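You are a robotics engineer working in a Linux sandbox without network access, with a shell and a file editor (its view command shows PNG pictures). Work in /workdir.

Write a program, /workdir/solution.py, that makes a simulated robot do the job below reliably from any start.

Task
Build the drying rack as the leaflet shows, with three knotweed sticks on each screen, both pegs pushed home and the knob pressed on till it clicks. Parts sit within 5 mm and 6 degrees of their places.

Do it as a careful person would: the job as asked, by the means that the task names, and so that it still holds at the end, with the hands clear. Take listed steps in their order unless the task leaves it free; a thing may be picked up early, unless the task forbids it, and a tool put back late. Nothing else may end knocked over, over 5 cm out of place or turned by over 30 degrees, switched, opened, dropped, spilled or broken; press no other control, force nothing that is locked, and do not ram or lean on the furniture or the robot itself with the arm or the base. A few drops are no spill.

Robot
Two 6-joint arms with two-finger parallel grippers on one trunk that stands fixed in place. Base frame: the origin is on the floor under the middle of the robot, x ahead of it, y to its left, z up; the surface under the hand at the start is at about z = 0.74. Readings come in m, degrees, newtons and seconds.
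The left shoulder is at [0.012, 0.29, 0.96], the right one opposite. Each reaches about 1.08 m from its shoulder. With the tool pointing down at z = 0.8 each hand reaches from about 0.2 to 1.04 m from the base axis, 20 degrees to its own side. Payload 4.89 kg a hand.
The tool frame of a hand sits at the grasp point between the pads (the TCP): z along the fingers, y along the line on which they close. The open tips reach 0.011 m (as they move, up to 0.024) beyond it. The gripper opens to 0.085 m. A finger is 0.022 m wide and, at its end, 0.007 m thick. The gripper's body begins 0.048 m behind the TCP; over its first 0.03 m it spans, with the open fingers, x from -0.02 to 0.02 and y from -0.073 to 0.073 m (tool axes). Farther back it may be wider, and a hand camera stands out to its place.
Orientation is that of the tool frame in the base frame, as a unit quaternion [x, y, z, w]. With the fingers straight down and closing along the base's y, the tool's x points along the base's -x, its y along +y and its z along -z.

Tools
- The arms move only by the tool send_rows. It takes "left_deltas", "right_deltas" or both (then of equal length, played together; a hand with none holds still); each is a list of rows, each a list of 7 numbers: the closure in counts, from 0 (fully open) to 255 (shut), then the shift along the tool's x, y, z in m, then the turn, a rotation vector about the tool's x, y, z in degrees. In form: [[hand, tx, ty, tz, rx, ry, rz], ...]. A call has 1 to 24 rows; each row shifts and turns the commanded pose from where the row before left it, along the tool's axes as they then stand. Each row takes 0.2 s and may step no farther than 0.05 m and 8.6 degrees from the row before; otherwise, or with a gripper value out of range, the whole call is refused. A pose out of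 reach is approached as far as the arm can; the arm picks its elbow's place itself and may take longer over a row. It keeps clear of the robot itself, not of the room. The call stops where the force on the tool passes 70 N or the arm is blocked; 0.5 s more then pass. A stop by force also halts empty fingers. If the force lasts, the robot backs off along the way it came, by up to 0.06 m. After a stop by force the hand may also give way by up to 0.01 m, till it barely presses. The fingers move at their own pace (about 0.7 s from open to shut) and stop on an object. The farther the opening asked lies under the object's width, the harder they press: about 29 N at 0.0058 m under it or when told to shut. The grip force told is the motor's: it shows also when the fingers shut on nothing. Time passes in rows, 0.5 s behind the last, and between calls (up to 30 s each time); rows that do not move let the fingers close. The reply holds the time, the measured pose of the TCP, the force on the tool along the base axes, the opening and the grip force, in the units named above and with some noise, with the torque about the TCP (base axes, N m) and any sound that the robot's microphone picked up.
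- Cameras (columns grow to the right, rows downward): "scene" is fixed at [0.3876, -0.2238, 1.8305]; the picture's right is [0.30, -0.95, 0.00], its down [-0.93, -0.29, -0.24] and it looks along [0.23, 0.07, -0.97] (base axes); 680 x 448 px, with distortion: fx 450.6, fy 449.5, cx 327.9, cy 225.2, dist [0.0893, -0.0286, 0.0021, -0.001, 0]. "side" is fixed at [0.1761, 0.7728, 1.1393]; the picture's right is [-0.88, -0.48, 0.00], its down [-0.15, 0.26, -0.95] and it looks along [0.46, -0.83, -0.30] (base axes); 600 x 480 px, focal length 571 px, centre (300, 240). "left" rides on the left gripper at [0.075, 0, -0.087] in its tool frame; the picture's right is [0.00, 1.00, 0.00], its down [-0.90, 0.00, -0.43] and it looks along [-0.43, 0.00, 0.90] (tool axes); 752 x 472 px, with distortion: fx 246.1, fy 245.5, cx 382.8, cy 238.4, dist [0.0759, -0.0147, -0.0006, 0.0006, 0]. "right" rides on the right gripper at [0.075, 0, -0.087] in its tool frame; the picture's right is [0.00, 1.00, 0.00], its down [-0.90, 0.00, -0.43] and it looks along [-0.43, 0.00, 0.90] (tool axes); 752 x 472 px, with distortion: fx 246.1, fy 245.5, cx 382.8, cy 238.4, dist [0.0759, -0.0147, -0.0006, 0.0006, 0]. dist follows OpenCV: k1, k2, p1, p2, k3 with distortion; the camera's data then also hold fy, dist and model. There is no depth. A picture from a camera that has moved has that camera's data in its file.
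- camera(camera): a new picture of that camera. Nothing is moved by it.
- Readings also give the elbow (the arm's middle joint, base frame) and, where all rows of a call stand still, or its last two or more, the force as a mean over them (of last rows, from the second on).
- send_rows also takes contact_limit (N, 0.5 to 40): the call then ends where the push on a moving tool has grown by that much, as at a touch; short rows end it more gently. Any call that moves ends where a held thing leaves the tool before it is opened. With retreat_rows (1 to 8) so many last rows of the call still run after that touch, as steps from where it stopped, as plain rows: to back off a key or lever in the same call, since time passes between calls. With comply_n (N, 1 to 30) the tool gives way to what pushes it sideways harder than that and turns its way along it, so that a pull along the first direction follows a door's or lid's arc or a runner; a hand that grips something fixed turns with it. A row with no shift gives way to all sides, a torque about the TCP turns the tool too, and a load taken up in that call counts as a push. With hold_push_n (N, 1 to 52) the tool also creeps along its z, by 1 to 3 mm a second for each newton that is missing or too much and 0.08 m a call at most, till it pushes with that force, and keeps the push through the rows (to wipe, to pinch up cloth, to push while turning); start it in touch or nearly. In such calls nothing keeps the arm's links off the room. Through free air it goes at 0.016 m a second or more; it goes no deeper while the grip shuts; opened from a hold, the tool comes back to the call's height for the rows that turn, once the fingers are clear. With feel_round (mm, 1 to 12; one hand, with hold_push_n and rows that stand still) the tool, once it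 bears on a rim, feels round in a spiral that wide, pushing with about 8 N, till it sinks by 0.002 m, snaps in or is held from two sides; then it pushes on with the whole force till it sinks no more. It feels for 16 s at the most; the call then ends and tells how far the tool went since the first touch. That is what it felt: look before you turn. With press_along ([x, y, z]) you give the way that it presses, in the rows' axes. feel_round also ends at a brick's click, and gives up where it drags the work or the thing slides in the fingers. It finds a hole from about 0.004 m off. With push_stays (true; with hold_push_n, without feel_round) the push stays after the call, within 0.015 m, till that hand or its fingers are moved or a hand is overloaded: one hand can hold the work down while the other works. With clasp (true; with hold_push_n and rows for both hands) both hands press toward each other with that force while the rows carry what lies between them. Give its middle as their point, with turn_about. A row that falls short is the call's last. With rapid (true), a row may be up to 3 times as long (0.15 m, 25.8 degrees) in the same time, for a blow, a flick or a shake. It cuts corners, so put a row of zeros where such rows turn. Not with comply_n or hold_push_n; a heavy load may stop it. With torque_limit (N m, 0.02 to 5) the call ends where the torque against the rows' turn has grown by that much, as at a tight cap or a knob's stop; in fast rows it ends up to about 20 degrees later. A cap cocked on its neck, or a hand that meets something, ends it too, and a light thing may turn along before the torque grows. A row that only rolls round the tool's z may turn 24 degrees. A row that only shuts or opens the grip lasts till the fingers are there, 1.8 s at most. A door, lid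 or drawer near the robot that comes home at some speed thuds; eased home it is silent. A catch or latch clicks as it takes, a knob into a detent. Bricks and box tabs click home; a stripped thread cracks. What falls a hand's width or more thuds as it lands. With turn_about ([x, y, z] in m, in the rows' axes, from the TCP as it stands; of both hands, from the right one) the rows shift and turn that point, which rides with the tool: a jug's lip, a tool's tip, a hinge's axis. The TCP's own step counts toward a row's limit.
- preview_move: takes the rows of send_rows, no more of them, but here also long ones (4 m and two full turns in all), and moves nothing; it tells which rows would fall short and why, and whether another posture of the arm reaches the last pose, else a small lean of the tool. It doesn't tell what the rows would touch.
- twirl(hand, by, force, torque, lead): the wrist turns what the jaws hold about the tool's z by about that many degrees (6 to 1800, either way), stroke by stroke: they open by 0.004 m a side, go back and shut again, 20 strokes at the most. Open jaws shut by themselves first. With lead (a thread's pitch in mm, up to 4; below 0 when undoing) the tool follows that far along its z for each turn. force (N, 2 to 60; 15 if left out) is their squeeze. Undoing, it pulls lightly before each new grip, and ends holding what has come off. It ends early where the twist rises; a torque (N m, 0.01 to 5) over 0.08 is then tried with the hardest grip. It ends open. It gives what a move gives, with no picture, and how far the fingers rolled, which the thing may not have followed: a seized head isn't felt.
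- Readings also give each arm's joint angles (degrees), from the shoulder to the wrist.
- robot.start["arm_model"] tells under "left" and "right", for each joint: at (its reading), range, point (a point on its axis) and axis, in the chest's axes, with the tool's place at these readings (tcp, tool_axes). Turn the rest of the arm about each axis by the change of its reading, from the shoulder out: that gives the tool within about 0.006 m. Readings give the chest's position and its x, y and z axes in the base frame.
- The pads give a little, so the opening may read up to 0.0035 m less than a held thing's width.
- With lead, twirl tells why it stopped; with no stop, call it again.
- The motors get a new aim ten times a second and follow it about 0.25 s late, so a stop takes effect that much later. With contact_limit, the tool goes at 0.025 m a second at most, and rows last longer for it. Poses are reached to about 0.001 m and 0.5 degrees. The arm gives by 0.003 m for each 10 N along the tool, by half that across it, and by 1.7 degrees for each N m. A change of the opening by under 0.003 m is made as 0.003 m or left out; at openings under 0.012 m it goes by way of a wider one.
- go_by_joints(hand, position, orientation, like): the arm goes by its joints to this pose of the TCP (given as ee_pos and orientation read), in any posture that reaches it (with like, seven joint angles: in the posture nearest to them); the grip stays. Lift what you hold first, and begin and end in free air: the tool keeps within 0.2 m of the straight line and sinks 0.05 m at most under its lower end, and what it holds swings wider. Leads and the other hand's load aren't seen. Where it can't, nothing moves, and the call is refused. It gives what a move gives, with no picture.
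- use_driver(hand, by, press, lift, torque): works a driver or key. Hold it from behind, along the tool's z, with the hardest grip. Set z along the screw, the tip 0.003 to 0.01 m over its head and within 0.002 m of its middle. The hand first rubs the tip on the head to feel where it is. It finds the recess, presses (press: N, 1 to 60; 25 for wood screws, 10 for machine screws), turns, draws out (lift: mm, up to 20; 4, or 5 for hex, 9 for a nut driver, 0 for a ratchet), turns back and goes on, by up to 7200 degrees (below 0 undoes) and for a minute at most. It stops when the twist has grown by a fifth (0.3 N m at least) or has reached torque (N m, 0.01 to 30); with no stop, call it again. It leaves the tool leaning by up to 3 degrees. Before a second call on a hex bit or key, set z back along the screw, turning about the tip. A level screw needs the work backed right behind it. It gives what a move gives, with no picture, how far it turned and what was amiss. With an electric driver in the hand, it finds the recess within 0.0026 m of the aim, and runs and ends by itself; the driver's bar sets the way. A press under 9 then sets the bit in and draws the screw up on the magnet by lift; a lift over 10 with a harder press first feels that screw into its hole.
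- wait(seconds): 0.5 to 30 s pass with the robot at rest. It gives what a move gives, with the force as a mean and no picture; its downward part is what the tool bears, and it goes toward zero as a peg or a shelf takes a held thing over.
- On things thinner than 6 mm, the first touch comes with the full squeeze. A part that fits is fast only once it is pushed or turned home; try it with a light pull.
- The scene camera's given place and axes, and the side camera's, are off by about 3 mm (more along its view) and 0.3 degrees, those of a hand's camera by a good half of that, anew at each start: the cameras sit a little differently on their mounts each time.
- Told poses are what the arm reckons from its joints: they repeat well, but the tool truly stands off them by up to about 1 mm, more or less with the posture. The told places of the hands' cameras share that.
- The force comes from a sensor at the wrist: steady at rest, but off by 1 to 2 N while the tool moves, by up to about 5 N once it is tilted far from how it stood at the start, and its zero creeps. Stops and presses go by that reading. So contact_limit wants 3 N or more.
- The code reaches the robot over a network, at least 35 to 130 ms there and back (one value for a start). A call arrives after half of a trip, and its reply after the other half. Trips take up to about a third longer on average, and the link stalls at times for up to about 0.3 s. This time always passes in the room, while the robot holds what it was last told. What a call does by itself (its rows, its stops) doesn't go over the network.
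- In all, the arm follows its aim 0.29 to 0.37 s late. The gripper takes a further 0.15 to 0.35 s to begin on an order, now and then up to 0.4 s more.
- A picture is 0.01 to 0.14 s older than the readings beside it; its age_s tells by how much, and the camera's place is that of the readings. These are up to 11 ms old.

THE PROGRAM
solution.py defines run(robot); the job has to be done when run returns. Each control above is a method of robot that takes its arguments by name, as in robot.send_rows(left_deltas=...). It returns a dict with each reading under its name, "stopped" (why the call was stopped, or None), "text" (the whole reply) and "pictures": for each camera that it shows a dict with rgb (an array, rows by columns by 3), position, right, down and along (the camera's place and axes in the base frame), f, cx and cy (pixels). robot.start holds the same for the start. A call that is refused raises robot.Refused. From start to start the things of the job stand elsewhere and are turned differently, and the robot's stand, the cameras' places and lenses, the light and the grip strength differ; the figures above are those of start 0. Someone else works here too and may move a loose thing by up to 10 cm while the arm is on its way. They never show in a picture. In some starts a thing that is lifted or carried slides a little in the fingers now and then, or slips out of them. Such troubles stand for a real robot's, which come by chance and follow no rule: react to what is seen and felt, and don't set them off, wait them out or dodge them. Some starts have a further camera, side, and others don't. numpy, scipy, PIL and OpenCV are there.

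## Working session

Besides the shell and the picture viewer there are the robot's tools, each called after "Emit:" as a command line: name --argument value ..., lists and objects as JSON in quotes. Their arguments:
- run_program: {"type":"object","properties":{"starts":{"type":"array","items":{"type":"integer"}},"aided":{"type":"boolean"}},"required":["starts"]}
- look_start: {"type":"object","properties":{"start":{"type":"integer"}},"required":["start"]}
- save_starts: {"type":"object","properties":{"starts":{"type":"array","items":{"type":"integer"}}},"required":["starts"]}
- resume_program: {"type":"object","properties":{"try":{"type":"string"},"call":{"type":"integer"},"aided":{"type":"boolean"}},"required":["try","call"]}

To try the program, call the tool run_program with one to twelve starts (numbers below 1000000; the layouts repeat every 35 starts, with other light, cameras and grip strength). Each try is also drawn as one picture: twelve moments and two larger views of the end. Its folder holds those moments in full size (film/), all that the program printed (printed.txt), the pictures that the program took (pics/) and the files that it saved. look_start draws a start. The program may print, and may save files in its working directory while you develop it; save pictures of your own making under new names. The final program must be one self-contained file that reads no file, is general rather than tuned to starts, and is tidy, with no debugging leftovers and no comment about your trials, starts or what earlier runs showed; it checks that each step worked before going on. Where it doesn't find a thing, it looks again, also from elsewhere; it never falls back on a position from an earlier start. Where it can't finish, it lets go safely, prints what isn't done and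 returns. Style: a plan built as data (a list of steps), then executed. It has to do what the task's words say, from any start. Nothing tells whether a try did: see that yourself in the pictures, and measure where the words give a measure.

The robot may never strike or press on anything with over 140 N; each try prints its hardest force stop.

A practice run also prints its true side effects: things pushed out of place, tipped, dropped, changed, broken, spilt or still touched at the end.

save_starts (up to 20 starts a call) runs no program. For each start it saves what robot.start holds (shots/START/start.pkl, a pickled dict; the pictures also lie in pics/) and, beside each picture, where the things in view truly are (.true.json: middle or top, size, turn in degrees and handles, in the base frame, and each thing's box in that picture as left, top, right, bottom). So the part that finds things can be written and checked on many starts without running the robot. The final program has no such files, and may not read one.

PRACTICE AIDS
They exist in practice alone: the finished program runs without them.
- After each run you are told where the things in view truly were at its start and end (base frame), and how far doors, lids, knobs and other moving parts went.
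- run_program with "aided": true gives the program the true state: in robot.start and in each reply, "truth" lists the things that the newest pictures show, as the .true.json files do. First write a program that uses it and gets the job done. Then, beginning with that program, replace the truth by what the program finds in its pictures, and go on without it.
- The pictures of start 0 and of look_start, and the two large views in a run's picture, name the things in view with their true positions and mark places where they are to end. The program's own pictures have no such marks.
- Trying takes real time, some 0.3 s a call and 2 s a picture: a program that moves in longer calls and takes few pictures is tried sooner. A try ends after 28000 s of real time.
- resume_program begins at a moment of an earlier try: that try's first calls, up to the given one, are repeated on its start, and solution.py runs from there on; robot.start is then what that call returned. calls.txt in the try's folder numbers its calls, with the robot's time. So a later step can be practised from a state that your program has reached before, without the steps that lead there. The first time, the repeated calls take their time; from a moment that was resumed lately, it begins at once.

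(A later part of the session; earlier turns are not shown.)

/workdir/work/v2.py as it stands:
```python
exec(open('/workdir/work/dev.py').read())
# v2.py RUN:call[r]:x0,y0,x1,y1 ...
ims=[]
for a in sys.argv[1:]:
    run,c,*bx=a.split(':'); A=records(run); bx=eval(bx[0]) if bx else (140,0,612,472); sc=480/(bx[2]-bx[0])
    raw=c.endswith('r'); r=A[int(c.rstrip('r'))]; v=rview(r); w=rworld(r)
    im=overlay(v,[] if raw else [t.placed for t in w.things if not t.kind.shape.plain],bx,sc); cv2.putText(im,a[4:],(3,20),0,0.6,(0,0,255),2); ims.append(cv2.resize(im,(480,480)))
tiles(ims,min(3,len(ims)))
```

View /workdir/work/m.png

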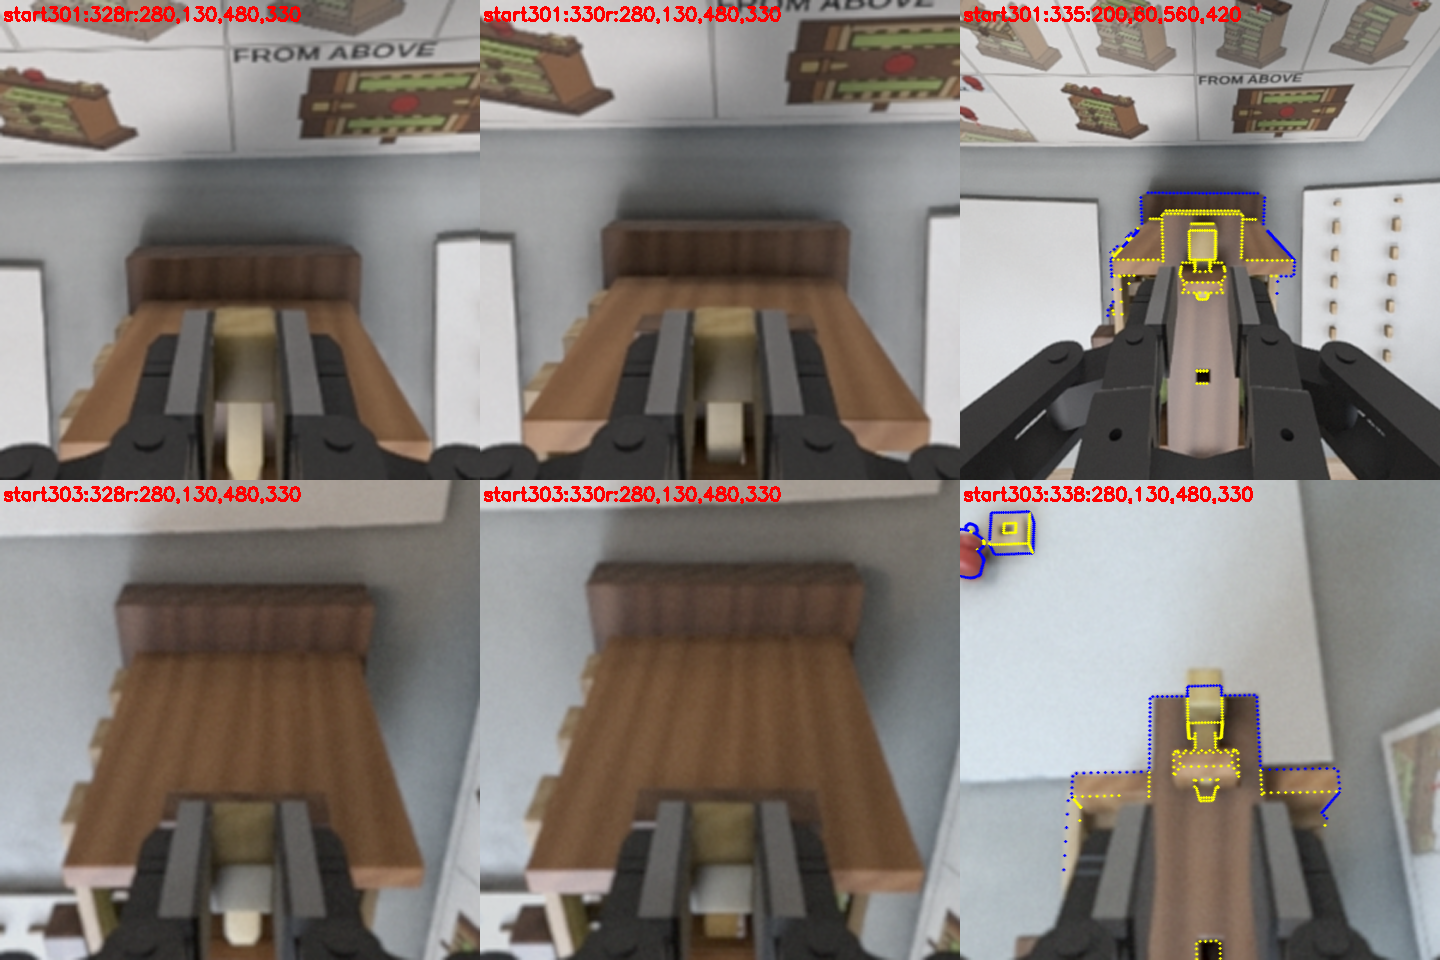

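```bash
cd /workdir && n=$(grep -n "STEP fit the knob" runs/030_start302/log.txt | head -1 | cut -d: -f1); sed -n "$((n)),$((n+150))p" runs/030_start302/log.txt | cut -c1-180 | grep -v "pic " | awk '!(/refit knob/ && c++%3)' | head -95; grep "choice" runs/030_start302/log.txt | tail -10; grep "relay" runs/030_start302/log.txt
```

```text
[442] STEP fit the knob cpu 110 real 1365
[442] choice left wanted 1.4 rank 0 0 15 spin 4 opening 43.6 seat 1
[443]   mv l 1  t 748.1 [593.7, -71.3, 1009.4] err [-0.2, 0.2, 0.2] 0.04 F [-0.4, -0.4, -1.2] w 43.2 M [0.05, -0.05, -0.04] 
[445]   mv l 10  t 751.0 [521.4, 236.6, 844.1] err [-0.6, -0.1, -0.6] 0.43 F [0.0, 0.2, -0.1] w 43.2 M [-0.03, 0.03, -0.02] 
[446] refit knob e0.82 c0.90 n114 at [522.6, 220.1, 761.0] h-0.2 d[0.6, 1.0, -0.1] r[-0.6, -0.2, -0.0]
[446] settled e0.00 c0.00 n0 at [522.6, 220.2, 761.0] h-0.2 d[-0.0, 0.1, -0.0] r[0.5, 0.2, -0.0]
[447]   mv l 1  t 752.2 [523.2, 231.3, 820.4] err [0.6, -0.1, -0.0] 0.25 F [-0.3, 0.4, -0.5] w 43.2 M [-0.08, -0.01, -0.01] 
[448]   mv l 1 {'contact_limit': 6} t 753.9 [522.2, 225.1, 795.9] err [-0.4, 0.2, -0.4] 0.25 F [-0.5, 0.8, -0.3] w 43.2 M [-0.12, -0.04, 0.01] 
[449]   mv l 1  t 756.0 [522.3, 225.2, 795.8] err [-0.1, 0.2, -0.4] 0.38 F [-0.3, 1.0, -0.2] w 28.1 M [-0.15, -0.01, 0.01] 
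[450]   mv l 2  t 757.1 [522.1, 225.3, 845.9] err [-0.2, 0.1, 0.1] 0.0 F [-0.5, 0.9, -0.8] w 28.1 M [-0.14, -0.04, -0.02] 
[451] refit knob e0.83 c0.73 n90 at [522.1, 219.8, 811.7] h89.4 d[-0.0, -0.9, 1.1] r[-2.0, 0.0, -0.0]
[451] load [-0.9  0.   1.1  0.   2.   0. ] 0.83
[453]   mv l 15  t 761.2 [666.6, -85.1, 994.4] err [0.3, -0.5, -0.5] 0.25 F [-0.7, 0.0, -0.3] w 28.1 M [0.0, -0.07, 0.01] 
[454] refit knob e0.70 c0.57 n90 at [665.4, -89.3, 960.1] h76.2 d[-0.0, -0.1, 0.1] r[-0.3, 0.1, -0.0]
[454] load [-0.1  0.   0.1  0.   0.3 -0. ] 0.7
[454] rack e0.51 c0.00 n632 at [664.6, -89.9, 770.9] h166.2 d[-0.6, -1.2, -1.1] r[-0.3, 0.1, 0.0]
[454] refit rail e0.50 c0.56 n330 at [665.2, -88.4, 913.4] h166.2 d[0.5, 1.5, -0.1] r[0.1, 0.0, -0.1]
[454] hole e0.04 c0.00 n57 at [664.9, -90.1, 925.4] h166.2 d[-0.2, -1.7, -0.0] r[0.0, -0.0, -0.0]
[455]   mv l 1 {'contact_limit': 4} t 763.2 [666.3, -84.4, 974.9] err [0.1, -0.0, 0.1] 0.25 F [-0.5, 1.0, -0.6] w 28.1 M [-0.15, -0.05, 0.01] 
[456] refit knob e0.58 c0.53 n90 at [665.3, -88.6, 940.7] h76.2 d[-0.0, -0.0, 0.0] r[-0.2, 0.1, -0.0]
[456] load [-0.   0.   0.   0.   0.2 -0. ] 0.58
[456] rack e0.46 c0.00 n633 at [664.8, -88.4, 771.6] h166.2 d[0.2, 1.5, -0.4] r[0.2, -0.0, 0.0]
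[456] refit rail e0.49 c0.50 n293 at [665.0, -88.7, 913.5] h166.2 d[0.2, -0.3, 0.0] r[0.0, 0.0, -0.1]
[456] hole e0.00 c0.00 n0 at [665.0, -88.7, 925.5] h166.2 d[0.0, 0.0, 0.0] r[0.0, -0.0, 0.0]
[457]   mv l 1 {'contact_limit': 4} t 764.7 [666.3, -84.5, 975.0] err [0.3, 0.2, 0.2] 0.17 F [-0.4, 0.5, -0.2] w 28.1 M [-0.08, -0.04, 0.0] 
[458]   mv l 8 {'contact_limit': 4} t 766.3 [666.3, -84.5, 970.0] err [0.3, 0.2, 10.2] 0.02 F [-0.3, 0.5, 1.0] w 28.1 M [-0.06, -0.03, 0.0] STOP stopped in row 5 (left hand): the f
[458] seated [ -1.9   0.2 -10.   -0.3   0.1  -0.2]
[459]   mv l 1 {'contact_limit': 12} t 767.3 [665.3, -84.6, 974.9] err [-0.7, 0.1, 0.1] 0.02 F [-0.2, 0.3, -0.4] w 28.1 M [-0.05, 0.01, -0.02] 
[460] refit knob e0.59 c0.53 n90 at [664.3, -88.6, 940.8] h76.2 d[-0.0, -0.0, 0.2] r[-0.1, 0.1, 0.0]
[460] load [-0.   0.   0.2  0.   0.2  0. ] 0.59
[460] rack e0.47 c0.00 n635 at [665.2, -88.4, 771.2] h166.2 d[0.3, -0.0, -0.8] r[0.2, -0.0, -0.1]
[460] refit rail e0.50 c0.50 n286 at [665.2, -88.5, 913.3] h166.1 d[0.0, -0.1, -0.2] r[-0.0, -0.0, -0.0]
[460] hole e0.10 c0.00 n38 at [663.4, -89.5, 925.3] h166.1 d[-1.8, -1.1, -0.0] r[0.0, -0.0, 0.0]
[461]   mv l 1 {'contact_limit': 4} t 768.7 [666.0, -84.7, 974.1] err [-0.2, -0.2, -0.3] 0.17 F [-0.3, 0.5, -0.2] w 28.1 M [-0.09, -0.01, -0.01] 
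[462]   mv l 8 {'contact_limit': 4} t 770.4 [666.2, -84.8, 970.2] err [0.0, -0.3, 10.8] 0.16 F [-0.4, 0.7, 0.2] w 28.1 M [-0.11, -0.02, -0.01] STOP stopped in row 5 (left hand): th
[462] seated [ -2.5   0.1 -10.5   0.7  -2.3  -1.4]
[463]   mv l 1 {'contact_limit': 12} t 771.3 [666.2, -84.8, 974.0] err [0.0, -0.3, -0.4] 0.16 F [-0.9, 0.4, -0.8] w 28.1 M [-0.07, -0.1, 0.0] 
[464] refit knob e0.58 c0.52 n89 at [665.2, -88.7, 939.9] h76.2 d[0.0, 0.0, 0.1] r[-0.2, 0.1, -0.0]
[464] load [ 0.   0.   0.1  0.   0.2 -0. ] 0.58
[464] rack e0.47 c0.00 n629 at [664.8, -88.7, 771.0] h166.2 d[-0.3, -0.3, -1.0] r[0.2, -0.1, 0.1]
[464] refit rail e0.48 c0.49 n290 at [665.2, -88.7, 913.4] h166.1 d[0.3, -0.1, -0.1] r[-0.0, 0.0, -0.1]
[464] hole e0.00 c0.00 n0 at [665.2, -88.7, 925.4] h166.1 d[0.0, 0.0, 0.0] r[-0.0, -0.0, -0.0]
[465]   mv l 1 {'contact_limit': 4} t 772.8 [666.9, -83.5, 974.0] err [0.4, -0.0, -0.4] 0.33 F [-1.0, -0.2, -0.6] w 28.1 M [0.01, -0.12, 0.0] 
[466]   mv l 8 {'contact_limit': 4} t 774.4 [666.8, -83.7, 970.1] err [0.3, -0.2, 10.7] 0.33 F [-0.6, 0.1, 0.5] w 28.1 M [-0.04, -0.08, 0.0] STOP stopped in row 5 (left hand): the 
[466] seated [ -2.4   0.4 -10.4  -5.8   0.3   0.4]
[467]   mv l 1 {'contact_limit': 12} t 775.4 [666.1, -85.0, 974.4] err [-0.0, -0.1, -0.0] 0.64 F [-0.7, 0.4, -0.3] w 28.1 M [-0.07, -0.07, 0.0] 
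[468] refit knob e0.57 c0.53 n88 at [665.0, -88.5, 940.4] h75.6 d[0.0, 0.0, 0.1] r[-0.1, 0.1, -0.0]
[468] load [ 0.  -0.   0.1  0.   0.1 -0. ] 0.57
[468] rack e0.49 c0.00 n592 at [664.8, -90.6, 771.0] h166.0 d[-0.1, -1.9, -1.0] r[-0.4, 0.1, -0.2]
[468] refit rail e0.47 c0.46 n297 at [665.5, -89.0, 913.5] h166.0 d[0.7, 1.6, -0.0] r[-0.0, 0.0, -0.0]
[468] hole e0.00 c0.00 n0 at [665.5, -89.0, 925.5] h166.0 d[0.0, 0.0, 0.0] r[0.0, 0.0, -0.0]
[469]   mv l 1 {'contact_limit': 4} t 776.8 [665.8, -86.7, 974.2] err [-0.3, 0.0, -0.3] 0.46 F [-0.5, 0.5, -0.7] w 28.1 M [-0.09, -0.04, -0.01] 
[470]   mv l 8 {'contact_limit': 4} t 778.4 [665.9, -86.5, 970.1] err [-0.1, 0.2, 10.6] 0.46 F [-0.8, 0.1, 1.0] w 28.1 M [-0.03, -0.08, 0.01] STOP stopped in row 5 (left hand): the
[470] seated [ -2.   -0.2 -10.4   5.8   2.7  -4.9]
[471]   mv l 1 {'contact_limit': 12} t 779.4 [666.6, -85.1, 974.1] err [0.2, 0.2, -0.4] 0.46 F [-0.5, 0.2, -0.3] w 28.1 M [-0.03, -0.05, -0.01] 
[472] refit knob e0.58 c0.52 n88 at [665.8, -88.8, 940.2] h75.7 d[-0.0, 0.0, 0.1] r[-0.2, 0.1, -0.0]
[472] load [ 0.   0.   0.1  0.   0.2 -0. ] 0.58
[472] rack e0.48 c0.00 n598 at [664.3, -90.1, 771.0] h166.2 d[-0.5, 0.5, -1.0] r[-0.3, 0.1, 0.1]
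[472] refit rail e0.47 c0.46 n297 at [665.0, -88.6, 913.4] h166.1 d[0.7, 1.5, -0.1] r[0.0, 0.0, -0.0]
[472] hole e0.17 c0.00 n9 at [664.2, -88.5, 925.4] h166.1 d[-0.8, 0.1, 0.0] r[0.0, 0.0, 0.0]
[473]   mv l 1 {'contact_limit': 4} t 780.8 [666.7, -85.1, 974.1] err [-0.6, 0.4, -0.3] 0.41 F [-0.7, -0.2, 0.0] w 28.1 M [0.03, -0.09, 0.0] 
[474]   mv l 8 {'contact_limit': 4} t 782.5 [667.6, -86.2, 970.0] err [0.3, -0.8, 10.6] 0.11 F [-1.1, 0.4, 0.5] w 28.1 M [-0.05, -0.14, 0.02] STOP stopped in row 5 (left hand): the
[474] seated [ -2.8   0.5 -10.3   0.1   1.2  -1.5]
[475]   mv l 1 {'contact_limit': 12} t 783.5 [665.4, -84.7, 974.1] err [-0.4, 0.4, -0.3] 0.11 F [-0.2, 0.0, -0.6] w 28.1 M [-0.02, 0.0, -0.02] 
[476] refit knob e0.58 c0.54 n87 at [664.6, -88.2, 940.2] h76.2 d[0.0, 0.0, 0.1] r[-0.1, 0.0, -0.0]
[476] load [ 0.   0.   0.1  0.   0.2 -0. ] 0.58
[476] rack e0.46 c0.00 n609 at [664.5, -88.6, 771.1] h166.2 d[0.2, 1.5, -0.9] r[0.2, -0.1, 0.1]
[476] refit rail e0.48 c0.50 n292 at [664.9, -88.6, 913.4] h166.2 d[0.4, -0.0, -0.1] r[-0.0, 0.0, -0.1]
[476] hole e0.00 c0.00 n0 at [664.9, -88.6, 925.4] h166.2 d[0.0, 0.0, 0.0] r[0.0, -0.0, 0.0]
[477]   mv l 1 {'contact_limit': 4} t 784.9 [664.4, -84.1, 974.2] err [0.1, 0.7, -0.1] 0.1 F [-0.1, -0.3, -0.3] w 28.1 M [0.03, 0.01, -0.02] 
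[478]   mv l 8 {'contact_limit': 4} t 786.6 [664.6, -84.8, 970.1] err [0.3, -0.0, 10.8] 0.06 F [-0.6, 0.6, 0.5] w 28.1 M [-0.13, -0.07, 0.0] STOP stopped in row 5 (left hand): the 
[478] seated [ -2.1   0.3 -10.6   0.4  -0.2  -1. ]
[479]   mv l 1 {'contact_limit': 12} t 787.6 [665.5, -84.6, 974.2] err [-0.3, 0.5, -0.1] 0.06 F [-0.3, 0.5, -0.5] w 28.1 M [-0.1, -0.02, -0.01] 
[480] refit knob e0.58 c0.54 n88 at [664.6, -88.1, 940.4] h76.2 d[-0.0, 0.0, 0.1] r[-0.1, 0.0, -0.0]
[480] load [ 0.   0.   0.1  0.   0.1 -0. ] 0.58
[480] rack e0.47 c0.00 n612 at [664.6, -88.6, 771.2] h166.3 d[0.0, 0.0, -0.8] r[0.2, -0.1, 0.0]
[480] refit rail e0.49 c0.51 n292 at [664.9, -88.7, 913.5] h166.2 d[0.3, -0.1, -0.0] r[-0.0, 0.0, -0.1]
[480] hole e0.00 c0.00 n0 at [664.9, -88.7, 925.5] h166.2 d[0.0, 0.0, 0.0] r[0.0, 0.0, 0.0]
[481]   mv l 1 {'contact_limit': 4} t 789.0 [665.9, -82.5, 974.0] err [-0.5, -0.2, -0.3] 0.04 F [-0.3, 0.3, -0.3] w 28.1 M [-0.05, -0.03, 0.0] 
[482]   mv l 8 {'contact_limit': 4} t 790.7 [666.2, -82.4, 970.2] err [-0.2, -0.1, 10.9] 0.14 F [-0.6, 0.2, 0.9] w 28.1 M [-0.06, -0.06, 0.01] STOP stopped in row 5 (left hand): th
[482] seated [ -2.3  -0.1 -10.6   1.   -2.1  -0.5]
[483]   mv l 1 {'contact_limit': 12} t 791.7 [665.8, -84.8, 974.2] err [0.1, 0.4, -0.1] 0.04 F [-0.3, 0.2, -0.5] w 28.1 M [-0.04, -0.03, -0.01] 
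[484] refit knob e0.58 c0.52 n87 at [665.0, -88.2, 940.4] h76.2 d[0.0, 0.0, 0.1] r[-0.1, 0.0, -0.0]
[484] load [ 0.  -0.   0.1  0.   0.1 -0. ] 0.58
[484] rack e0.49 c0.00 n592 at [664.6, -90.4, 771.0] h166.1 d[0.0, -1.8, -1.0] r[-0.4, 0.1, -0.1]
[484] refit rail e0.49 c0.48 n297 at [665.3, -88.9, 913.4] h166.2 d[0.7, 1.5, -0.1] r[-0.0, 0.0, 0.0]
[484] hole e0.00 c0.00 n0 at [665.3, -88.9, 925.4] h166.2 d[0.0, 0.0, 0.0] r[0.0, 0.0, 0.0]
[485]   mv l 1 {'contact_limit': 4} t 793.1 [664.8, -88.7, 974.0] err [-0.5, -0.2, -0.2] 0.47 F [-1.0, 0.3, -1.1] w 28.1 M [-0.08, -0.12, 0.0] 
[486]   mv l 8 {'contact_limit': 4} t 794.5 [665.1, -88.2, 970.0] err [-0.2, 0.3, 10.8] 0.39 F [0.0, 0.4, 0.1] w 28.1 M [-0.09, 0.02, -0.02] STOP stopped in row 4 (left hand): the 
[486] seated [ -2.   -0.3 -10.6  -1.8  -0.1   6.5]
[486] SETBACK fit the knob the knob does not go in
[487]   mv l 2 {'contact_limit': 12} t 796.3 [666.2, -85.9, 994.1] err [0.1, -0.4, -0.1] 0.32 F [-0.8, 0.6, -1.1] w 28.1 M [-0.12, -0.08, 0.0] 
[487] STEP fit the knob cpu 114 real 1464
[489]   mv l 15  t 800.3 [521.7, 223.7, 849.7] err [-0.5, -0.3, 0.4] 0.19 F [-0.1, 1.0, -0.5] w 28.1 M [-0.16, 0.01, -0.02] 
[490] refit knob e0.82 c0.69 n88 at [521.7, 220.5, 815.9] h89.4 d[-0.0, 0.1, -0.0] r[0.0, -0.0, -0.0]
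[779] choice left wanted 1.4 rank 4 0 -68 spin 2 opening 43.6 seat 0
[800] choice left wanted 1.4 rank 3 0 -82 spin 1 opening 43.6 seat 2
[882] choice right wanted 1.4 rank 3 0 -82 spin 1 opening 34.6 seat 4
[969] choice left wanted 1.4 rank 4 0 -68 spin 1 opening 43.6 seat 0
[1056] choice right wanted 1.4 rank 4 0 -68 spin 1 opening 34.6 seat 1
[1144] choice left wanted 1.4 rank 10 0 60 spin 0 opening 43.6 seat 1
[1144] choice left wanted 1.4 rank 3 0 -82 spin 1 opening 43.6 seat 2
[1144] choice right wanted 1.4 rank 5 0 -52 spin 1 opening 43.6 seat 0
[1163] choice left wanted 1.4 rank 3 0 -82 spin 1 opening 43.6 seat 2
[1250] choice left wanted 1.4 rank 3 0 -82 spin 1 opening 34.6 seat 2
[779] relay knob [0.583 0.296]
[1144] relay knob [0.731 0.297]
```

```bash
cd /workdir && python work/v2.py 030_start302:454r:250,100,510,360 030_start302:454:250,100,510,360 030_start302:456r:250,100,510,360 030_start302:446r:250,100,510,360 030_start302:451r:250,100,510,360 030_start302:441r:200,60,560,420; grep -E "hole|seated" runs/030_start302/log.txt | awk '/seated/{printf "%s\n",$0} /hole/{if(substr($3,2)>0.3)print}' | cut -c1-120 | tail -75 | awk 'NR%3==0'; grep -n "rail" runs/030_start302/log.txt | grep -E "check|found|settled|SETBACK|choice" | cut -c1-150
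```

```text
[630] seated [  0.2  -0.3 -11.   -0.7  -4.5  -5.8]
[642] seated [  0.3   0.3 -11.2  -2.3   6.6  -2.9]
[654] seated [  0.3   0.3 -10.9   4.3  -1.6   0.2]
[717] seated [  0.1   0.4 -11.2   1.3   0.4   0.7]
[729] seated [ -0.1   0.2 -11.6   2.8  -6.3   0.6]
[741] seated [  0.2   0.4 -11.3  -1.2  -1.7   0.2]
[816] seated [11.3  0.2 -1.8 -5.9 -7.1 -4.3]
[828] seated [11.1  0.1 -1.6 -1.6 -4.8 -0.6]
[840] seated [11.1  0.  -1.3  6.1 -1.  -0. ]
[899] seated [ 9.9  0.2 -1.2  2.7 -0.   4.8]
[911] seated [ 9.6  0.2 -1.7  3.5 -0.7  4.8]
[923] seated [ 9.4 -0.  -1.2  3.3  3.5 -0.4]
[989] seated [11.8 -0.  -4.6 -3.1  1.1 -0.2]
[1001] seated [11.9 -0.1 -4.8  5.4 -2.3 -3. ]
[1013] seated [11.6  0.5 -4.6 -4.9 -0.4  2.1]
[1073] seated [ 9.9  0.2 -3.8  0.6  1.1  0.2]
[1085] seated [ 9.9  0.1 -3.8  2.9 -2.1 -0.9]
[1097] seated [10.  -0.  -3.8  2.9  5.4  0.7]
[1160] seated [-0.6  0.1 -0.4  2.2 -1.8  1.2]
[1192] seated [11.6  0.4 -1.4  1.2  0.  -3.1]
[1204] seated [11.5 -0.2 -1.6 -0.1  0.6  5.8]
[1220] seated [ 0.3  0.3 -0.1 -0.2 -3.  -4.1]
[1278] seated [11.  -0.4 -1.4  0.5  0.1  1. ]
[1290] seated [11.2  0.3 -1.2  1.   1.2  0.1]
[1306] seated [ 0.7  0.2 -0.4 -5.9 -1.6 -1.2]
26:[26] found rail e0.71 c0.82 n856 at [603.1, -417.2, 748.3] h-0.8
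716:[331] SETBACK fit the rail the rail has slipped out of the fingers
751:[361] found rail e0.66 c0.74 n1248 at [605.0, -390.8, 748.1] h-0.3
799:[380] check fit the rail True [-0.7 -0.2 -0.1  0.  -0.2 -0.1]Traceback (most recent call last):
  File "/workdir/work/v2.py", line 6, in <module>
    raw=c.endswith('r'); r=A[int(c.rstrip('r'))]; v=rview(r); w=rworld(r)
                           ~^^^^^^^^^^^^^^^^^^^^
KeyError: 441
```

View /workdir/work/m.png

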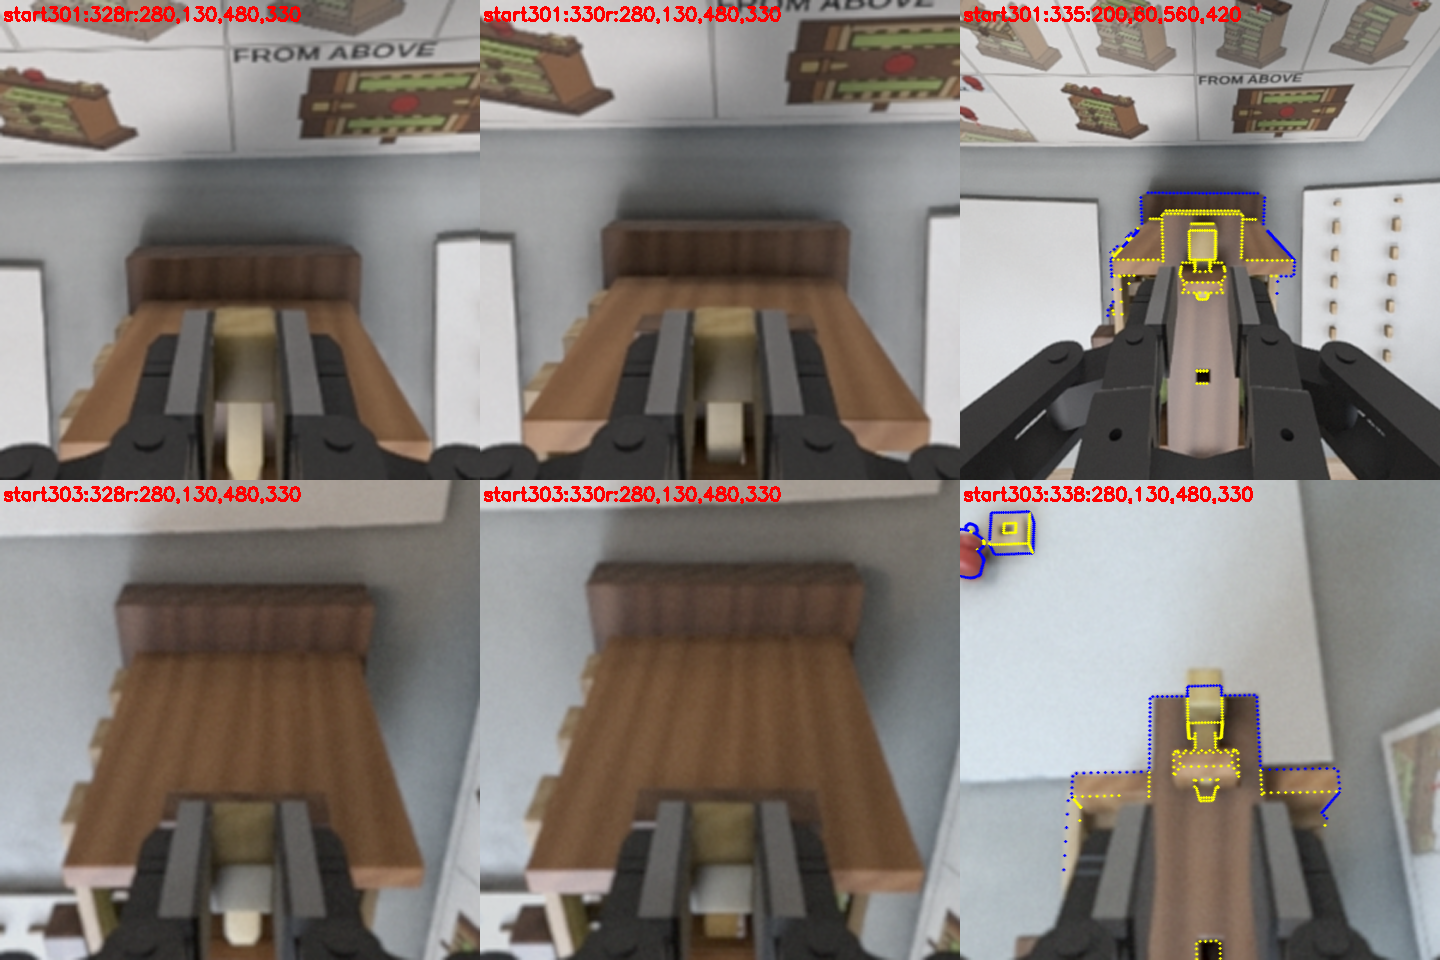

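```bash
cd /workdir && python work/v2.py 030_start302:454r:250,100,510,360 030_start302:454:250,100,510,360 030_start302:456r:250,100,510,360 030_start302:361r 030_start302:380r:200,60,560,420 030_start302:442r:200,60,560,420
```

```text
(no output)
```

View /workdir/work/m.png

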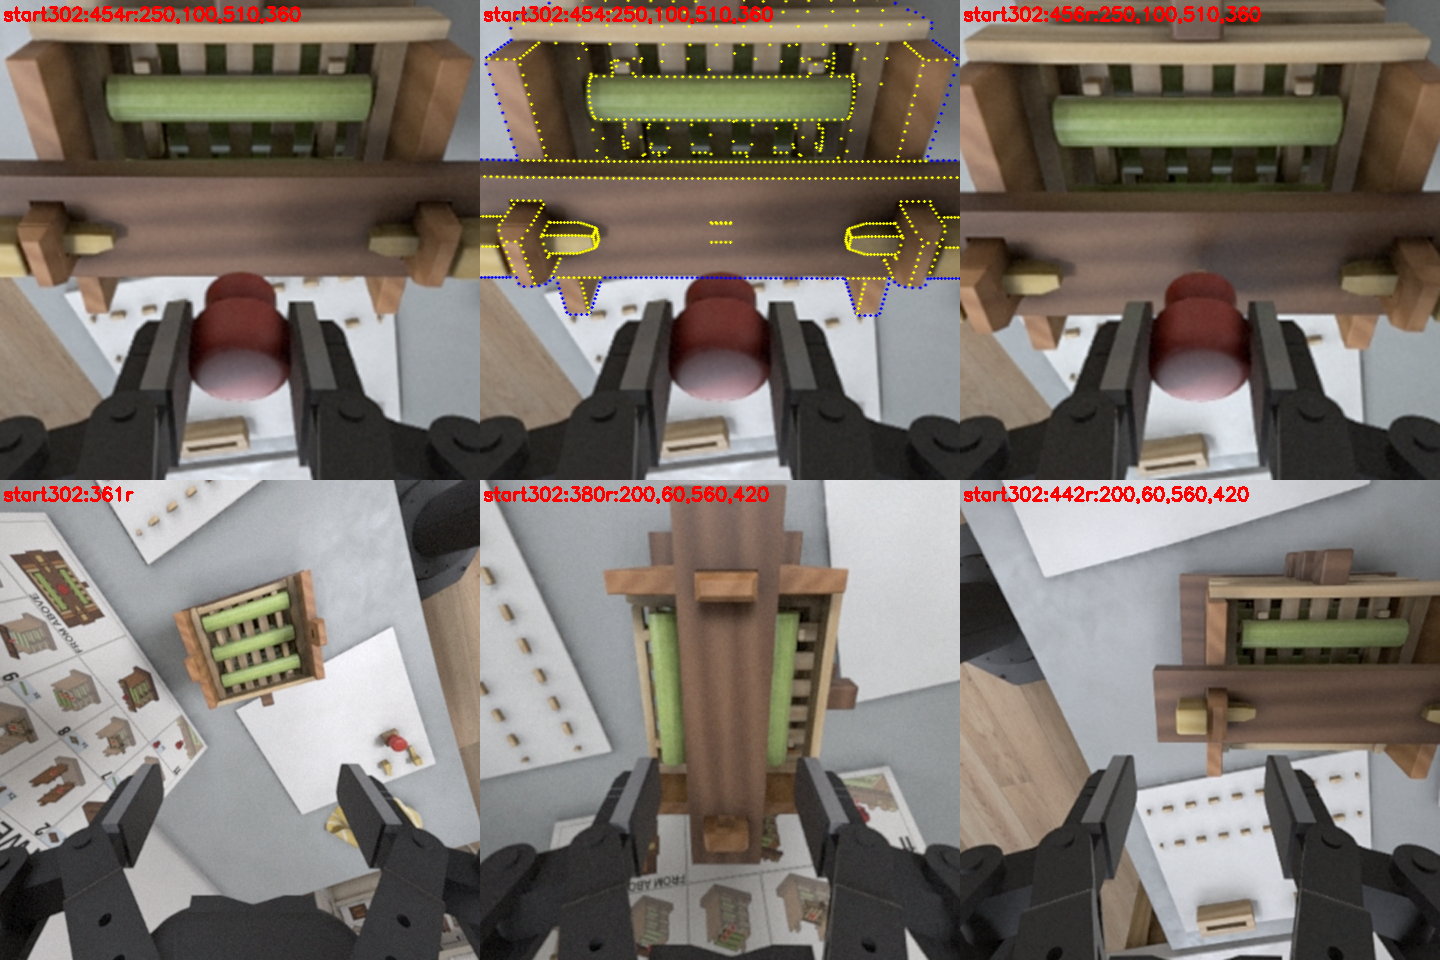

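```bash
cd /workdir && n=$(grep -n "STEP fit the first side" runs/030_start306/log.txt | head -1 | cut -d: -f1); sed -n "$((n)),$((n+175))p" runs/030_start306/log.txt | cut -c1-185 | grep -v "pic " | awk '!(/refit (side|screen)/ && c++%3)' | grep -v "settled" | head -110
```

```text
[26] STEP fit the first side cpu 35 real 131
[26] choice right wanted 1.4 rank 0 90 0 spin 0 opening 32 seat 0
[27]   mv r 1  t 59.9 [440.0, -180.1, 1080.1] err [0.2, -0.1, 0.1] 0.18 F [0.1, 0.1, 0.5] w 31.9 M [-0.01, 0.03, -0.01] 
[29]   mv r 12  t 63.0 [549.9, -602.0, 994.5] err [-0.2, -1.3, 0.9] 0.13 F [0.1, 0.4, -0.1] w 31.9 M [-0.06, 0.01, 0.01] 
[30] refit side e0.43 c0.75 n172 at [550.0, -600.0, 774.4] h89.7 d[-0.4, 0.1, 0.4] r[-0.1, 0.3, -0.2]
[32]   mv r 24  t 69.0 [550.2, -600.9, 994.0] err [-0.4, 0.5, 0.4] 0.22 F [0.1, 0.0, -0.1] w 31.9 M [0.01, 0.0, -0.01] 
[33]   mv r 3  t 70.2 [550.7, -601.4, 993.9] err [0.0, -0.1, 0.3] 0.14 F [0.2, -0.4, -0.3] w 31.9 M [0.07, 0.04, 0.0] 
[34] refit side e0.38 c0.72 n409 at [550.7, -584.5, 774.1] h-90.7 d[0.3, 0.4, -0.6] r[0.2, -0.0, -0.3]
[35]   mv r 1  t 71.6 [558.0, -601.1, 972.9] err [0.1, 0.1, 0.3] 0.23 F [0.3, 0.1, -0.1] w 31.9 M [-0.01, 0.03, 0.0] 
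[36]   mv r 1 {'contact_limit': 6} t 73.3 [558.8, -598.9, 947.2] err [-0.4, 0.1, -0.5] 0.27 F [0.1, 0.0, 0.0] w 31.9 M [0.03, 0.01, 0.0] 
[37]   mv r 1  t 75.3 [559.0, -599.5, 947.6] err [-0.1, -0.5, 0.1] 0.77 F [0.4, -2.3, -0.1] w 11.2 M [-0.45, 0.08, -0.02] 
[38]   mv r 2  t 76.3 [558.9, -599.9, 997.3] err [-0.1, -0.4, -0.3] 0.8 F [0.2, 0.1, -1.4] w 10.1 M [0.01, 0.03, -0.05] 
[39] refit side e0.29 c0.51 n133 at [567.5, -584.4, 828.2] h-90.1 d[-1.3, 1.0, -0.5] r[0.3, 0.9, 0.1]
[41]   mv r 24  t 82.5 [606.2, -490.9, 998.7] err [1.0, -0.1, 0.5] 0.29 F [0.3, 0.1, -0.6] w 10.1 M [-0.01, 0.04, -0.01] 
[42]   mv r 24  t 88.0 [626.9, -369.5, 997.9] err [0.1, -0.2, -0.3] 0.13 F [0.3, -0.3, -1.1] w 10.1 M [0.05, 0.03, 0.0] 
[43]   mv r 24  t 93.4 [621.0, -241.4, 997.2] err [0.3, -0.2, -0.3] 0.39 F [0.1, -0.3, -1.2] w 10.1 M [0.06, 0.0, -0.03] 
[44]   mv r 18  t 97.7 [597.3, -144.6, 996.2] err [0.6, -0.1, -0.3] 0.19 F [0.3, -0.1, -0.6] w 10.1 M [0.01, 0.04, -0.03] 
[45] refit side e0.28 c0.60 n133 at [596.8, -144.3, 826.7] h-93.7 d[-0.9, -0.1, -0.0] r[-0.0, 0.3, -0.1]
[45] load [ 0.1 -0.9 -0.  -0.3 -0.  -0.1] 0.28
[45] rack e0.68 c0.00 n194 at [592.8, -208.6, 771.8] h-93.6 d[0.1, 2.2, -0.2] r[0.0, -0.0, -0.2]
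[46]   mv r 1 {'contact_limit': 6} t 99.6 [597.6, -142.4, 971.7] err [0.7, -0.1, 0.2] 0.17 F [0.1, 0.0, -0.6] w 10.1 M [0.0, 0.01, -0.01] 
[47] refit side e0.26 c0.61 n133 at [597.9, -142.2, 802.0] h-93.8 d[-0.2, -0.0, -0.1] r[-0.0, 0.1, -0.1]
[47] load [-0.   8.5 -1.4  1.   0.  -0.1] 0.37
[47] rack e0.76 c0.00 n189 at [592.7, -208.5, 771.7] h-93.5 d[-0.1, 0.1, -0.3] r[0.0, -0.0, 0.1]
[48]   mv r 1 {'contact_limit': 6} t 100.8 [591.4, -141.9, 973.1] err [0.2, -0.1, 0.0] 0.52 F [0.4, 0.4, -1.2] w 10.1 M [-0.05, 0.04, -0.03] 
[49]   mv r 8 {'contact_limit': 6} t 102.3 [591.7, -142.1, 968.1] err [0.5, -0.3, 25.0] 0.39 F [-0.1, 0.3, 0.7] w 10.1 M [-0.19, 0.0, -0.01] STOP stopped in row 5 (right hand): the forc
[49] seated [  0.2   0.2 -25.   -1.   -5.7  -3.6]
[50]   mv r 1 {'contact_limit': 12} t 103.2 [590.7, -142.0, 972.8] err [-0.5, -0.2, -0.3] 0.44 F [-0.1, 0.3, -1.1] w 10.1 M [-0.07, -0.03, -0.02] 
[51] refit side e0.33 c0.63 n133 at [597.3, -142.7, 801.8] h-93.9 d[0.4, -0.2, 0.1] r[-0.1, -0.1, -0.1]
[51] load [ 0.1 -9.3 -3.4 -3.7 -0.  -0.1] 0.4
[51] rack e0.74 c0.00 n195 at [593.2, -208.4, 771.7] h-93.7 d[0.4, 0.1, -0.3] r[0.0, -0.0, -0.2]
[52]   mv r 1 {'contact_limit': 6} t 104.3 [589.5, -141.4, 976.5] err [-0.4, 0.2, 0.1] 0.27 F [0.6, 0.3, -0.9] w 10.1 M [-0.03, 0.07, -0.04] 
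[53]   mv r 8 {'contact_limit': 6} t 107.0 [590.2, -141.9, 946.7] err [0.3, -0.3, 0.3] 0.18 F [0.2, -0.6, -0.2] w 10.1 M [-0.15, 0.07, 0.0] 
[53] seated [ 0.4  0.3 -0.3  0.5 -0.8  3.1]
[54]   mv r 1  t 108.2 [590.3, -141.4, 946.6] err [0.3, 0.3, 0.1] 0.12 F [0.0, 0.4, 0.4] w 23.6 M [-0.05, -0.01, -0.01] 
[55]   mv r 2  t 109.3 [587.9, -141.3, 990.8] err [-0.1, 0.0, -0.7] 0.11 F [0.7, 0.1, -0.3] w 23.6 M [-0.02, 0.09, -0.04] 
[56] rack e0.63 c0.00 n233 at [593.1, -208.2, 771.8] h-93.5 d[-0.1, 0.1, -0.2] r[0.0, -0.0, 0.2]
[56] refit side e0.35 c0.68 n166 at [597.2, -142.2, 771.5] h-93.8 d[0.1, -0.3, -0.5] r[0.3, -0.3, -0.3]
[56] check fit the first side True [ 0.3  0.1 -0.5  0.2  0.4 -0.3]
[56] STEP fit the second side cpu 38 real 253
[56] choice right wanted 1.4 rank 0 90 0 spin 0 opening 32 seat 0
[57]   mv r 1  t 110.8 [587.9, -141.2, 991.1] err [-0.0, 0.1, -0.2] 0.04 F [0.3, 0.5, -0.2] w 32.5 M [-0.07, 0.04, -0.04] 
[59]   mv r 24  t 116.5 [590.7, -300.6, 1003.3] err [0.4, -0.1, 0.2] 0.26 F [0.6, 0.6, 0.0] w 32.5 M [-0.11, 0.13, -0.03] 
[60]   mv r 24  t 122.0 [546.6, -443.0, 1005.1] err [-0.6, 0.5, -0.4] 0.25 F [0.3, 0.8, 0.2] w 32.5 M [-0.11, 0.08, -0.02] 
[61]   mv r 24  t 127.4 [472.0, -551.3, 1001.1] err [0.0, 0.8, 0.3] 0.3 F [0.1, 0.5, 0.2] w 32.5 M [-0.08, 0.03, -0.04] 
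[62]   mv r 15  t 131.1 [414.7, -599.9, 993.9] err [-1.1, 0.6, -0.4] 0.26 F [0.3, 0.7, 0.2] w 32.5 M [-0.1, 0.05, 0.0] 
[63] refit side e0.66 c0.76 n167 at [417.2, -598.4, 773.2] h-90.6 d[1.0, 1.3, -1.6] r[0.1, -0.0, -0.5]
[64]   mv r 1  t 132.2 [417.1, -598.6, 969.8] err [-0.7, 0.6, 0.4] 0.07 F [-0.1, 0.3, 0.5] w 32.5 M [-0.03, -0.02, 0.01] 
[65]   mv r 1 {'contact_limit': 6} t 133.8 [417.8, -598.9, 944.4] err [0.0, 0.3, -0.0] 0.07 F [0.3, 0.5, 0.4] w 32.5 M [-0.07, 0.06, -0.01] 
[66]   mv r 1  t 135.6 [417.8, -598.9, 944.5] err [0.0, 0.2, 0.1] 0.05 F [0.1, 0.5, 0.4] w 10.1 M [-0.09, 0.04, -0.01] 
[67]   mv r 2  t 136.7 [417.6, -599.1, 995.1] err [-0.2, -0.2, 0.6] 0.26 F [0.3, 0.3, -1.1] w 10.1 M [-0.05, 0.05, -0.04] 
[68] refit side e0.68 c0.78 n134 at [416.2, -598.7, 820.0] h-90.8 d[-0.7, 0.4, -5.6] r[0.1, 0.1, -0.2]
[68] load [-0.4 -0.7 -5.6 -0.1  0.1 -0.2] 0.68
[70]   mv r 24  t 142.6 [583.4, -324.4, 1005.3] err [1.1, -0.2, 0.3] 0.27 F [-0.3, 0.2, -0.4] w 10.1 M [-0.04, -0.06, -0.03] 
[71]   mv r 3  t 143.8 [589.0, -274.0, 1002.2] err [0.4, 0.5, 0.1] 0.27 F [0.2, 0.3, -0.6] w 10.1 M [-0.03, 0.0, -0.04] 
[72] refit side e0.57 c0.92 n135 at [589.1, -273.0, 826.8] h86.6 d[0.1, 0.3, -0.3] r[0.1, 0.1, 0.2]
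[72] load [ 0.3 -0.  -0.1  0.1 -0.1  0.2] 0.56
[72] rack e0.40 c0.00 n578 at [592.6, -210.2, 771.9] h-93.6 d[-0.5, -1.9, -0.1] r[-0.0, -0.0, -0.1]
[73]   mv r 1 {'contact_limit': 6} t 145.8 [588.5, -276.5, 977.3] err [0.7, -0.1, 0.1] 0.39 F [0.0, 0.7, 0.0] w 10.1 M [-0.1, 0.01, -0.01] 
[74] refit side e0.57 c0.93 n136 at [590.3, -276.8, 801.8] h86.5 d[0.0, 0.1, -0.3] r[0.1, 0.1, 0.0]
[74] load [ 0.2  0.1 -0.1  0.1 -0.1  0. ] 0.57
[74] rack e0.39 c0.00 n581 at [593.0, -210.1, 771.7] h-93.7 d[0.5, 0.1, -0.3] r[-0.0, -0.1, -0.1]
[75]   mv r 1 {'contact_limit': 6} t 146.9 [588.4, -276.4, 977.3] err [0.3, -0.1, -0.0] 0.25 F [0.0, 0.8, 0.0] w 10.1 M [-0.11, 0.01, -0.01] 
[76]   mv r 8 {'contact_limit': 6} t 149.6 [588.6, -276.0, 947.4] err [0.5, 0.3, 0.1] 0.42 F [0.3, 0.7, 0.4] w 10.1 M [-0.03, 0.05, 0.0] 
[76] seated [-0.5  0.3 -0.1  1.1  4.5  5.7]
[77]   mv r 1  t 150.8 [588.6, -276.0, 947.4] err [0.3, 0.2, 0.1] 0.27 F [0.2, 0.4, 1.1] w 23.6 M [-0.07, 0.04, -0.01] 
[78]   mv r 2  t 151.8 [588.1, -276.1, 992.4] err [-0.7, -0.2, 0.0] 0.0 F [0.1, 0.9, -0.1] w 23.6 M [-0.14, 0.01, -0.02] 
[79] rack e0.39 c0.00 n625 at [592.7, -210.3, 771.8] h-93.5 d[-0.4, -0.2, -0.2] r[-0.0, -0.1, 0.1]
[79] refit side e0.55 c0.92 n171 at [588.8, -275.8, 771.5] h86.1 d[0.2, 0.8, -0.5] r[0.0, -0.0, -0.4]
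[79] check fit the second side True [ 0.7 -0.2 -0.3 -0.1 -0.  -0.4]
[79] STEP fit the bottom screen cpu 39 real 321
[79] choice right wanted 1.4 rank 0 90 -30 spin 0 opening 32 seat 0
[80]   mv r 1  t 153.6 [588.1, -276.1, 992.4] err [-0.4, -0.1, 0.0] 0.0 F [-0.1, 0.8, -0.1] w 31.5 M [-0.13, -0.01, -0.04] 
[82]   mv r 24  t 159.2 [513.0, -40.1, 1018.2] err [-0.1, -0.6, -0.1] 0.32 F [2.0, 0.9, 0.5] w 31.5 M [-0.12, 0.26, -0.08] 
[83]   mv r 10  t 161.9 [482.8, -0.5, 822.7] err [-0.7, -0.0, 0.3] 0.2 F [1.6, 1.8, 1.0] w 31.5 M [-0.24, 0.27, -0.11] 
[84] refit screen e0.40 c0.72 n1029 at [574.5, 0.7, 748.4] h90.0 d[-18.6, 0.7, -0.9] r[-0.3, -1.1, 179.9]
[85]   mv r 1  t 163.1 [494.2, 0.0, 799.8] err [-0.7, -0.6, -0.1] 0.25 F [1.5, 1.8, 0.8] w 31.5 M [-0.25, 0.25, -0.15] 
[86]   mv r 1 {'contact_limit': 6} t 164.8 [507.7, 0.6, 778.5] err [0.2, -0.0, 0.2] 0.18 F [1.7, 1.9, 0.8] w 31.5 M [-0.26, 0.25, -0.15] 
[87]   mv r 1  t 166.8 [507.8, 0.4, 778.2] err [0.2, -0.2, -0.2] 0.11 F [1.7, 1.8, 1.0] w 16.0 M [-0.22, 0.28, -0.14] 
[88]   mv r 2  t 167.8 [507.8, 0.5, 828.0] err [0.0, 0.1, -0.2] 0.11 F [2.1, 1.7, -0.6] w 16.0 M [-0.22, 0.26, -0.16] 
[89] refit screen e0.60 c0.86 n988 at [592.0, 0.8, 798.3] h-89.9 d[-0.5, 0.0, -0.0] r[0.2, -0.0, -0.0]
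[89] load [-0.  -0.5 -0.   0.   0.2 -0. ] 0.6
[91]   mv r 17  t 173.4 [369.5, -195.9, 825.4] err [0.0, 0.7, 0.1] 0.34 F [1.6, 2.1, 0.3] w 16.0 M [-0.27, 0.27, -0.2] 
[92] refit screen e0.64 c0.88 n984 at [453.7, -201.1, 795.3] h-93.6 d[0.2, -0.1, -0.2] r[0.1, -0.2, -0.0]
[92] load [ 0.1  0.2 -0.1  0.1  0.1 -0. ] 0.64
[92] rack e0.53 c0.00 n137 at [593.7, -209.5, 772.4] h-93.7 d[1.0, 0.9, 0.4] r[0.0, -0.0, -0.2]
[92] refit first side e0.19 c0.96 n38 at [598.1, -143.2, 772.0] h-93.7 d[0.1, 0.0, 0.0] r[0.0, 0.0, -0.0]
[92] refit second side e0.47 c0.98 n38 at [589.5, -275.8, 772.1] h86.3 d[0.1, -0.1, 0.1] r[0.0, 0.0, 0.0]
[93]   mv r 1 {'contact_limit': 6} t 175.5 [392.3, -196.7, 823.2] err [-0.2, -0.5, -0.5] 0.42 F [1.3, 2.0, 0.3] w 16.0 M [-0.26, 0.24, -0.17] 
[94] refit screen e0.62 c0.88 n984 at [476.6, -202.0, 793.6] h-93.6 d[0.0, 0.0, -0.1] r[0.1, -0.0, 0.0]
[94] load [-0.   0.  -0.1  0.   0.1  0. ] 0.62
[94] rack e0.53 c0.00 n165 at [593.4, -209.7, 772.2] h-93.7 d[-0.3, -0.3, 0.2] r[0.0, -0.0, 0.1]
[94] refit first side e0.24 c0.96 n40 at [597.8, -143.2, 772.1] h-93.7 d[0.1, 0.3, 0.1] r[-0.0, 0.0, -0.1]
[94] refit second side e0.48 c0.98 n41 at [589.1, -276.0, 772.0] h86.3 d[-0.0, -0.0, -0.0] r[0.0, -0.0, 0.0]
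[95]   mv r 1 {'contact_limit': 6} t 176.9 [392.5, -196.8, 823.1] err [0.4, -0.2, -0.6] 0.2 F [1.1, 1.8, 0.1] w 16.0 M [-0.25, 0.21, -0.16] 
[96]   mv r 11 {'contact_limit': 6} t 183.2 [508.8, -204.1, 818.2] err [-1.0, 0.1, 0.5] 0.27 F [-0.9, 2.1, 0.8] w 16.0 M [-0.26, 0.22, -0.15] 
[96] seated [-0.6 -0.  -0.9 -0.9 -2.4 -4. ]
[97]   mv r 1  t 184.2 [509.1, -204.3, 817.4] err [-0.4, -0.1, -0.5] 0.15 F [1.6, 1.9, 0.5] w 25.3 M [-0.26, 0.23, -0.16] 
[98]   mv r 2  t 185.2 [486.5, -202.2, 855.8] err [-0.3, 0.4, -0.6] 0.16 F [1.8, 1.8, 0.4] w 25.3 M [-0.23, 0.25, -0.18] 
[99] rack e0.33 c0.00 n825 at [592.8, -209.2, 771.9] h-93.6 d[-0.6, 0.6, -0.1] r[-0.0, 0.1, 0.1]
[99] refit first side e0.21 c0.98 n244 at [597.2, -142.8, 772.1] h-93.4 d[0.2, 0.2, 0.1] r[0.1, -0.0, 0.3]
[99] refit second side e0.45 c0.95 n257 at [588.9, -275.3, 771.9] h86.3 d[0.2, 0.1, -0.1] r[0.1, -0.1, -0.1]
[99] check fit the bottom screen True [ 0.9 -1.1 -6.2  0.2 -7.3  0.7]
[101]   mv r 24  t 191.6 [640.1, -196.8, 990.8] err [-0.3, -0.3, 0.4] 0.12 F [-1.1, 0.5, 0.1] w 25.3 M [-0.1, -0.14, -0.01] 
[102]   mv r 10  t 194.3 [651.2, -208.3, 899.5] err [0.1, 0.1, -0.3] 0.26 F [-1.7, -0.2, -0.4] w 24.9 M [-0.04, -0.16, -0.08] 
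[103] rack e0.40 c0.00 n826 at [592.2, -209.6, 771.2] h-93.7 d[-0.7, -0.4, -0.8] r[-0.0, -0.1, -0.1]
[103] refit first side e0.38 c0.95 n311 at [596.4, -143.7, 771.7] h-93.7 d[0.0, -0.4, -0.3] r[-0.1, -0.0, -0.0]
[103] refit second side e0.45 c0.84 n343 at [588.2, -275.3, 771.7] h86.2 d[0.3, 0.6, -0.3] r[0.0, -0.1, -0.1]
[103] refit screen e0.52 c0.73 n1571 at [591.9, -210.5, 780.8] h-93.0 d[-1.0, -0.9, -6.1] r[-7.3, 0.1, 0.7]
[103] check fit the bottom screen True [ 1.  -1.  -6.1  0.3 -7.3  0.7]
```

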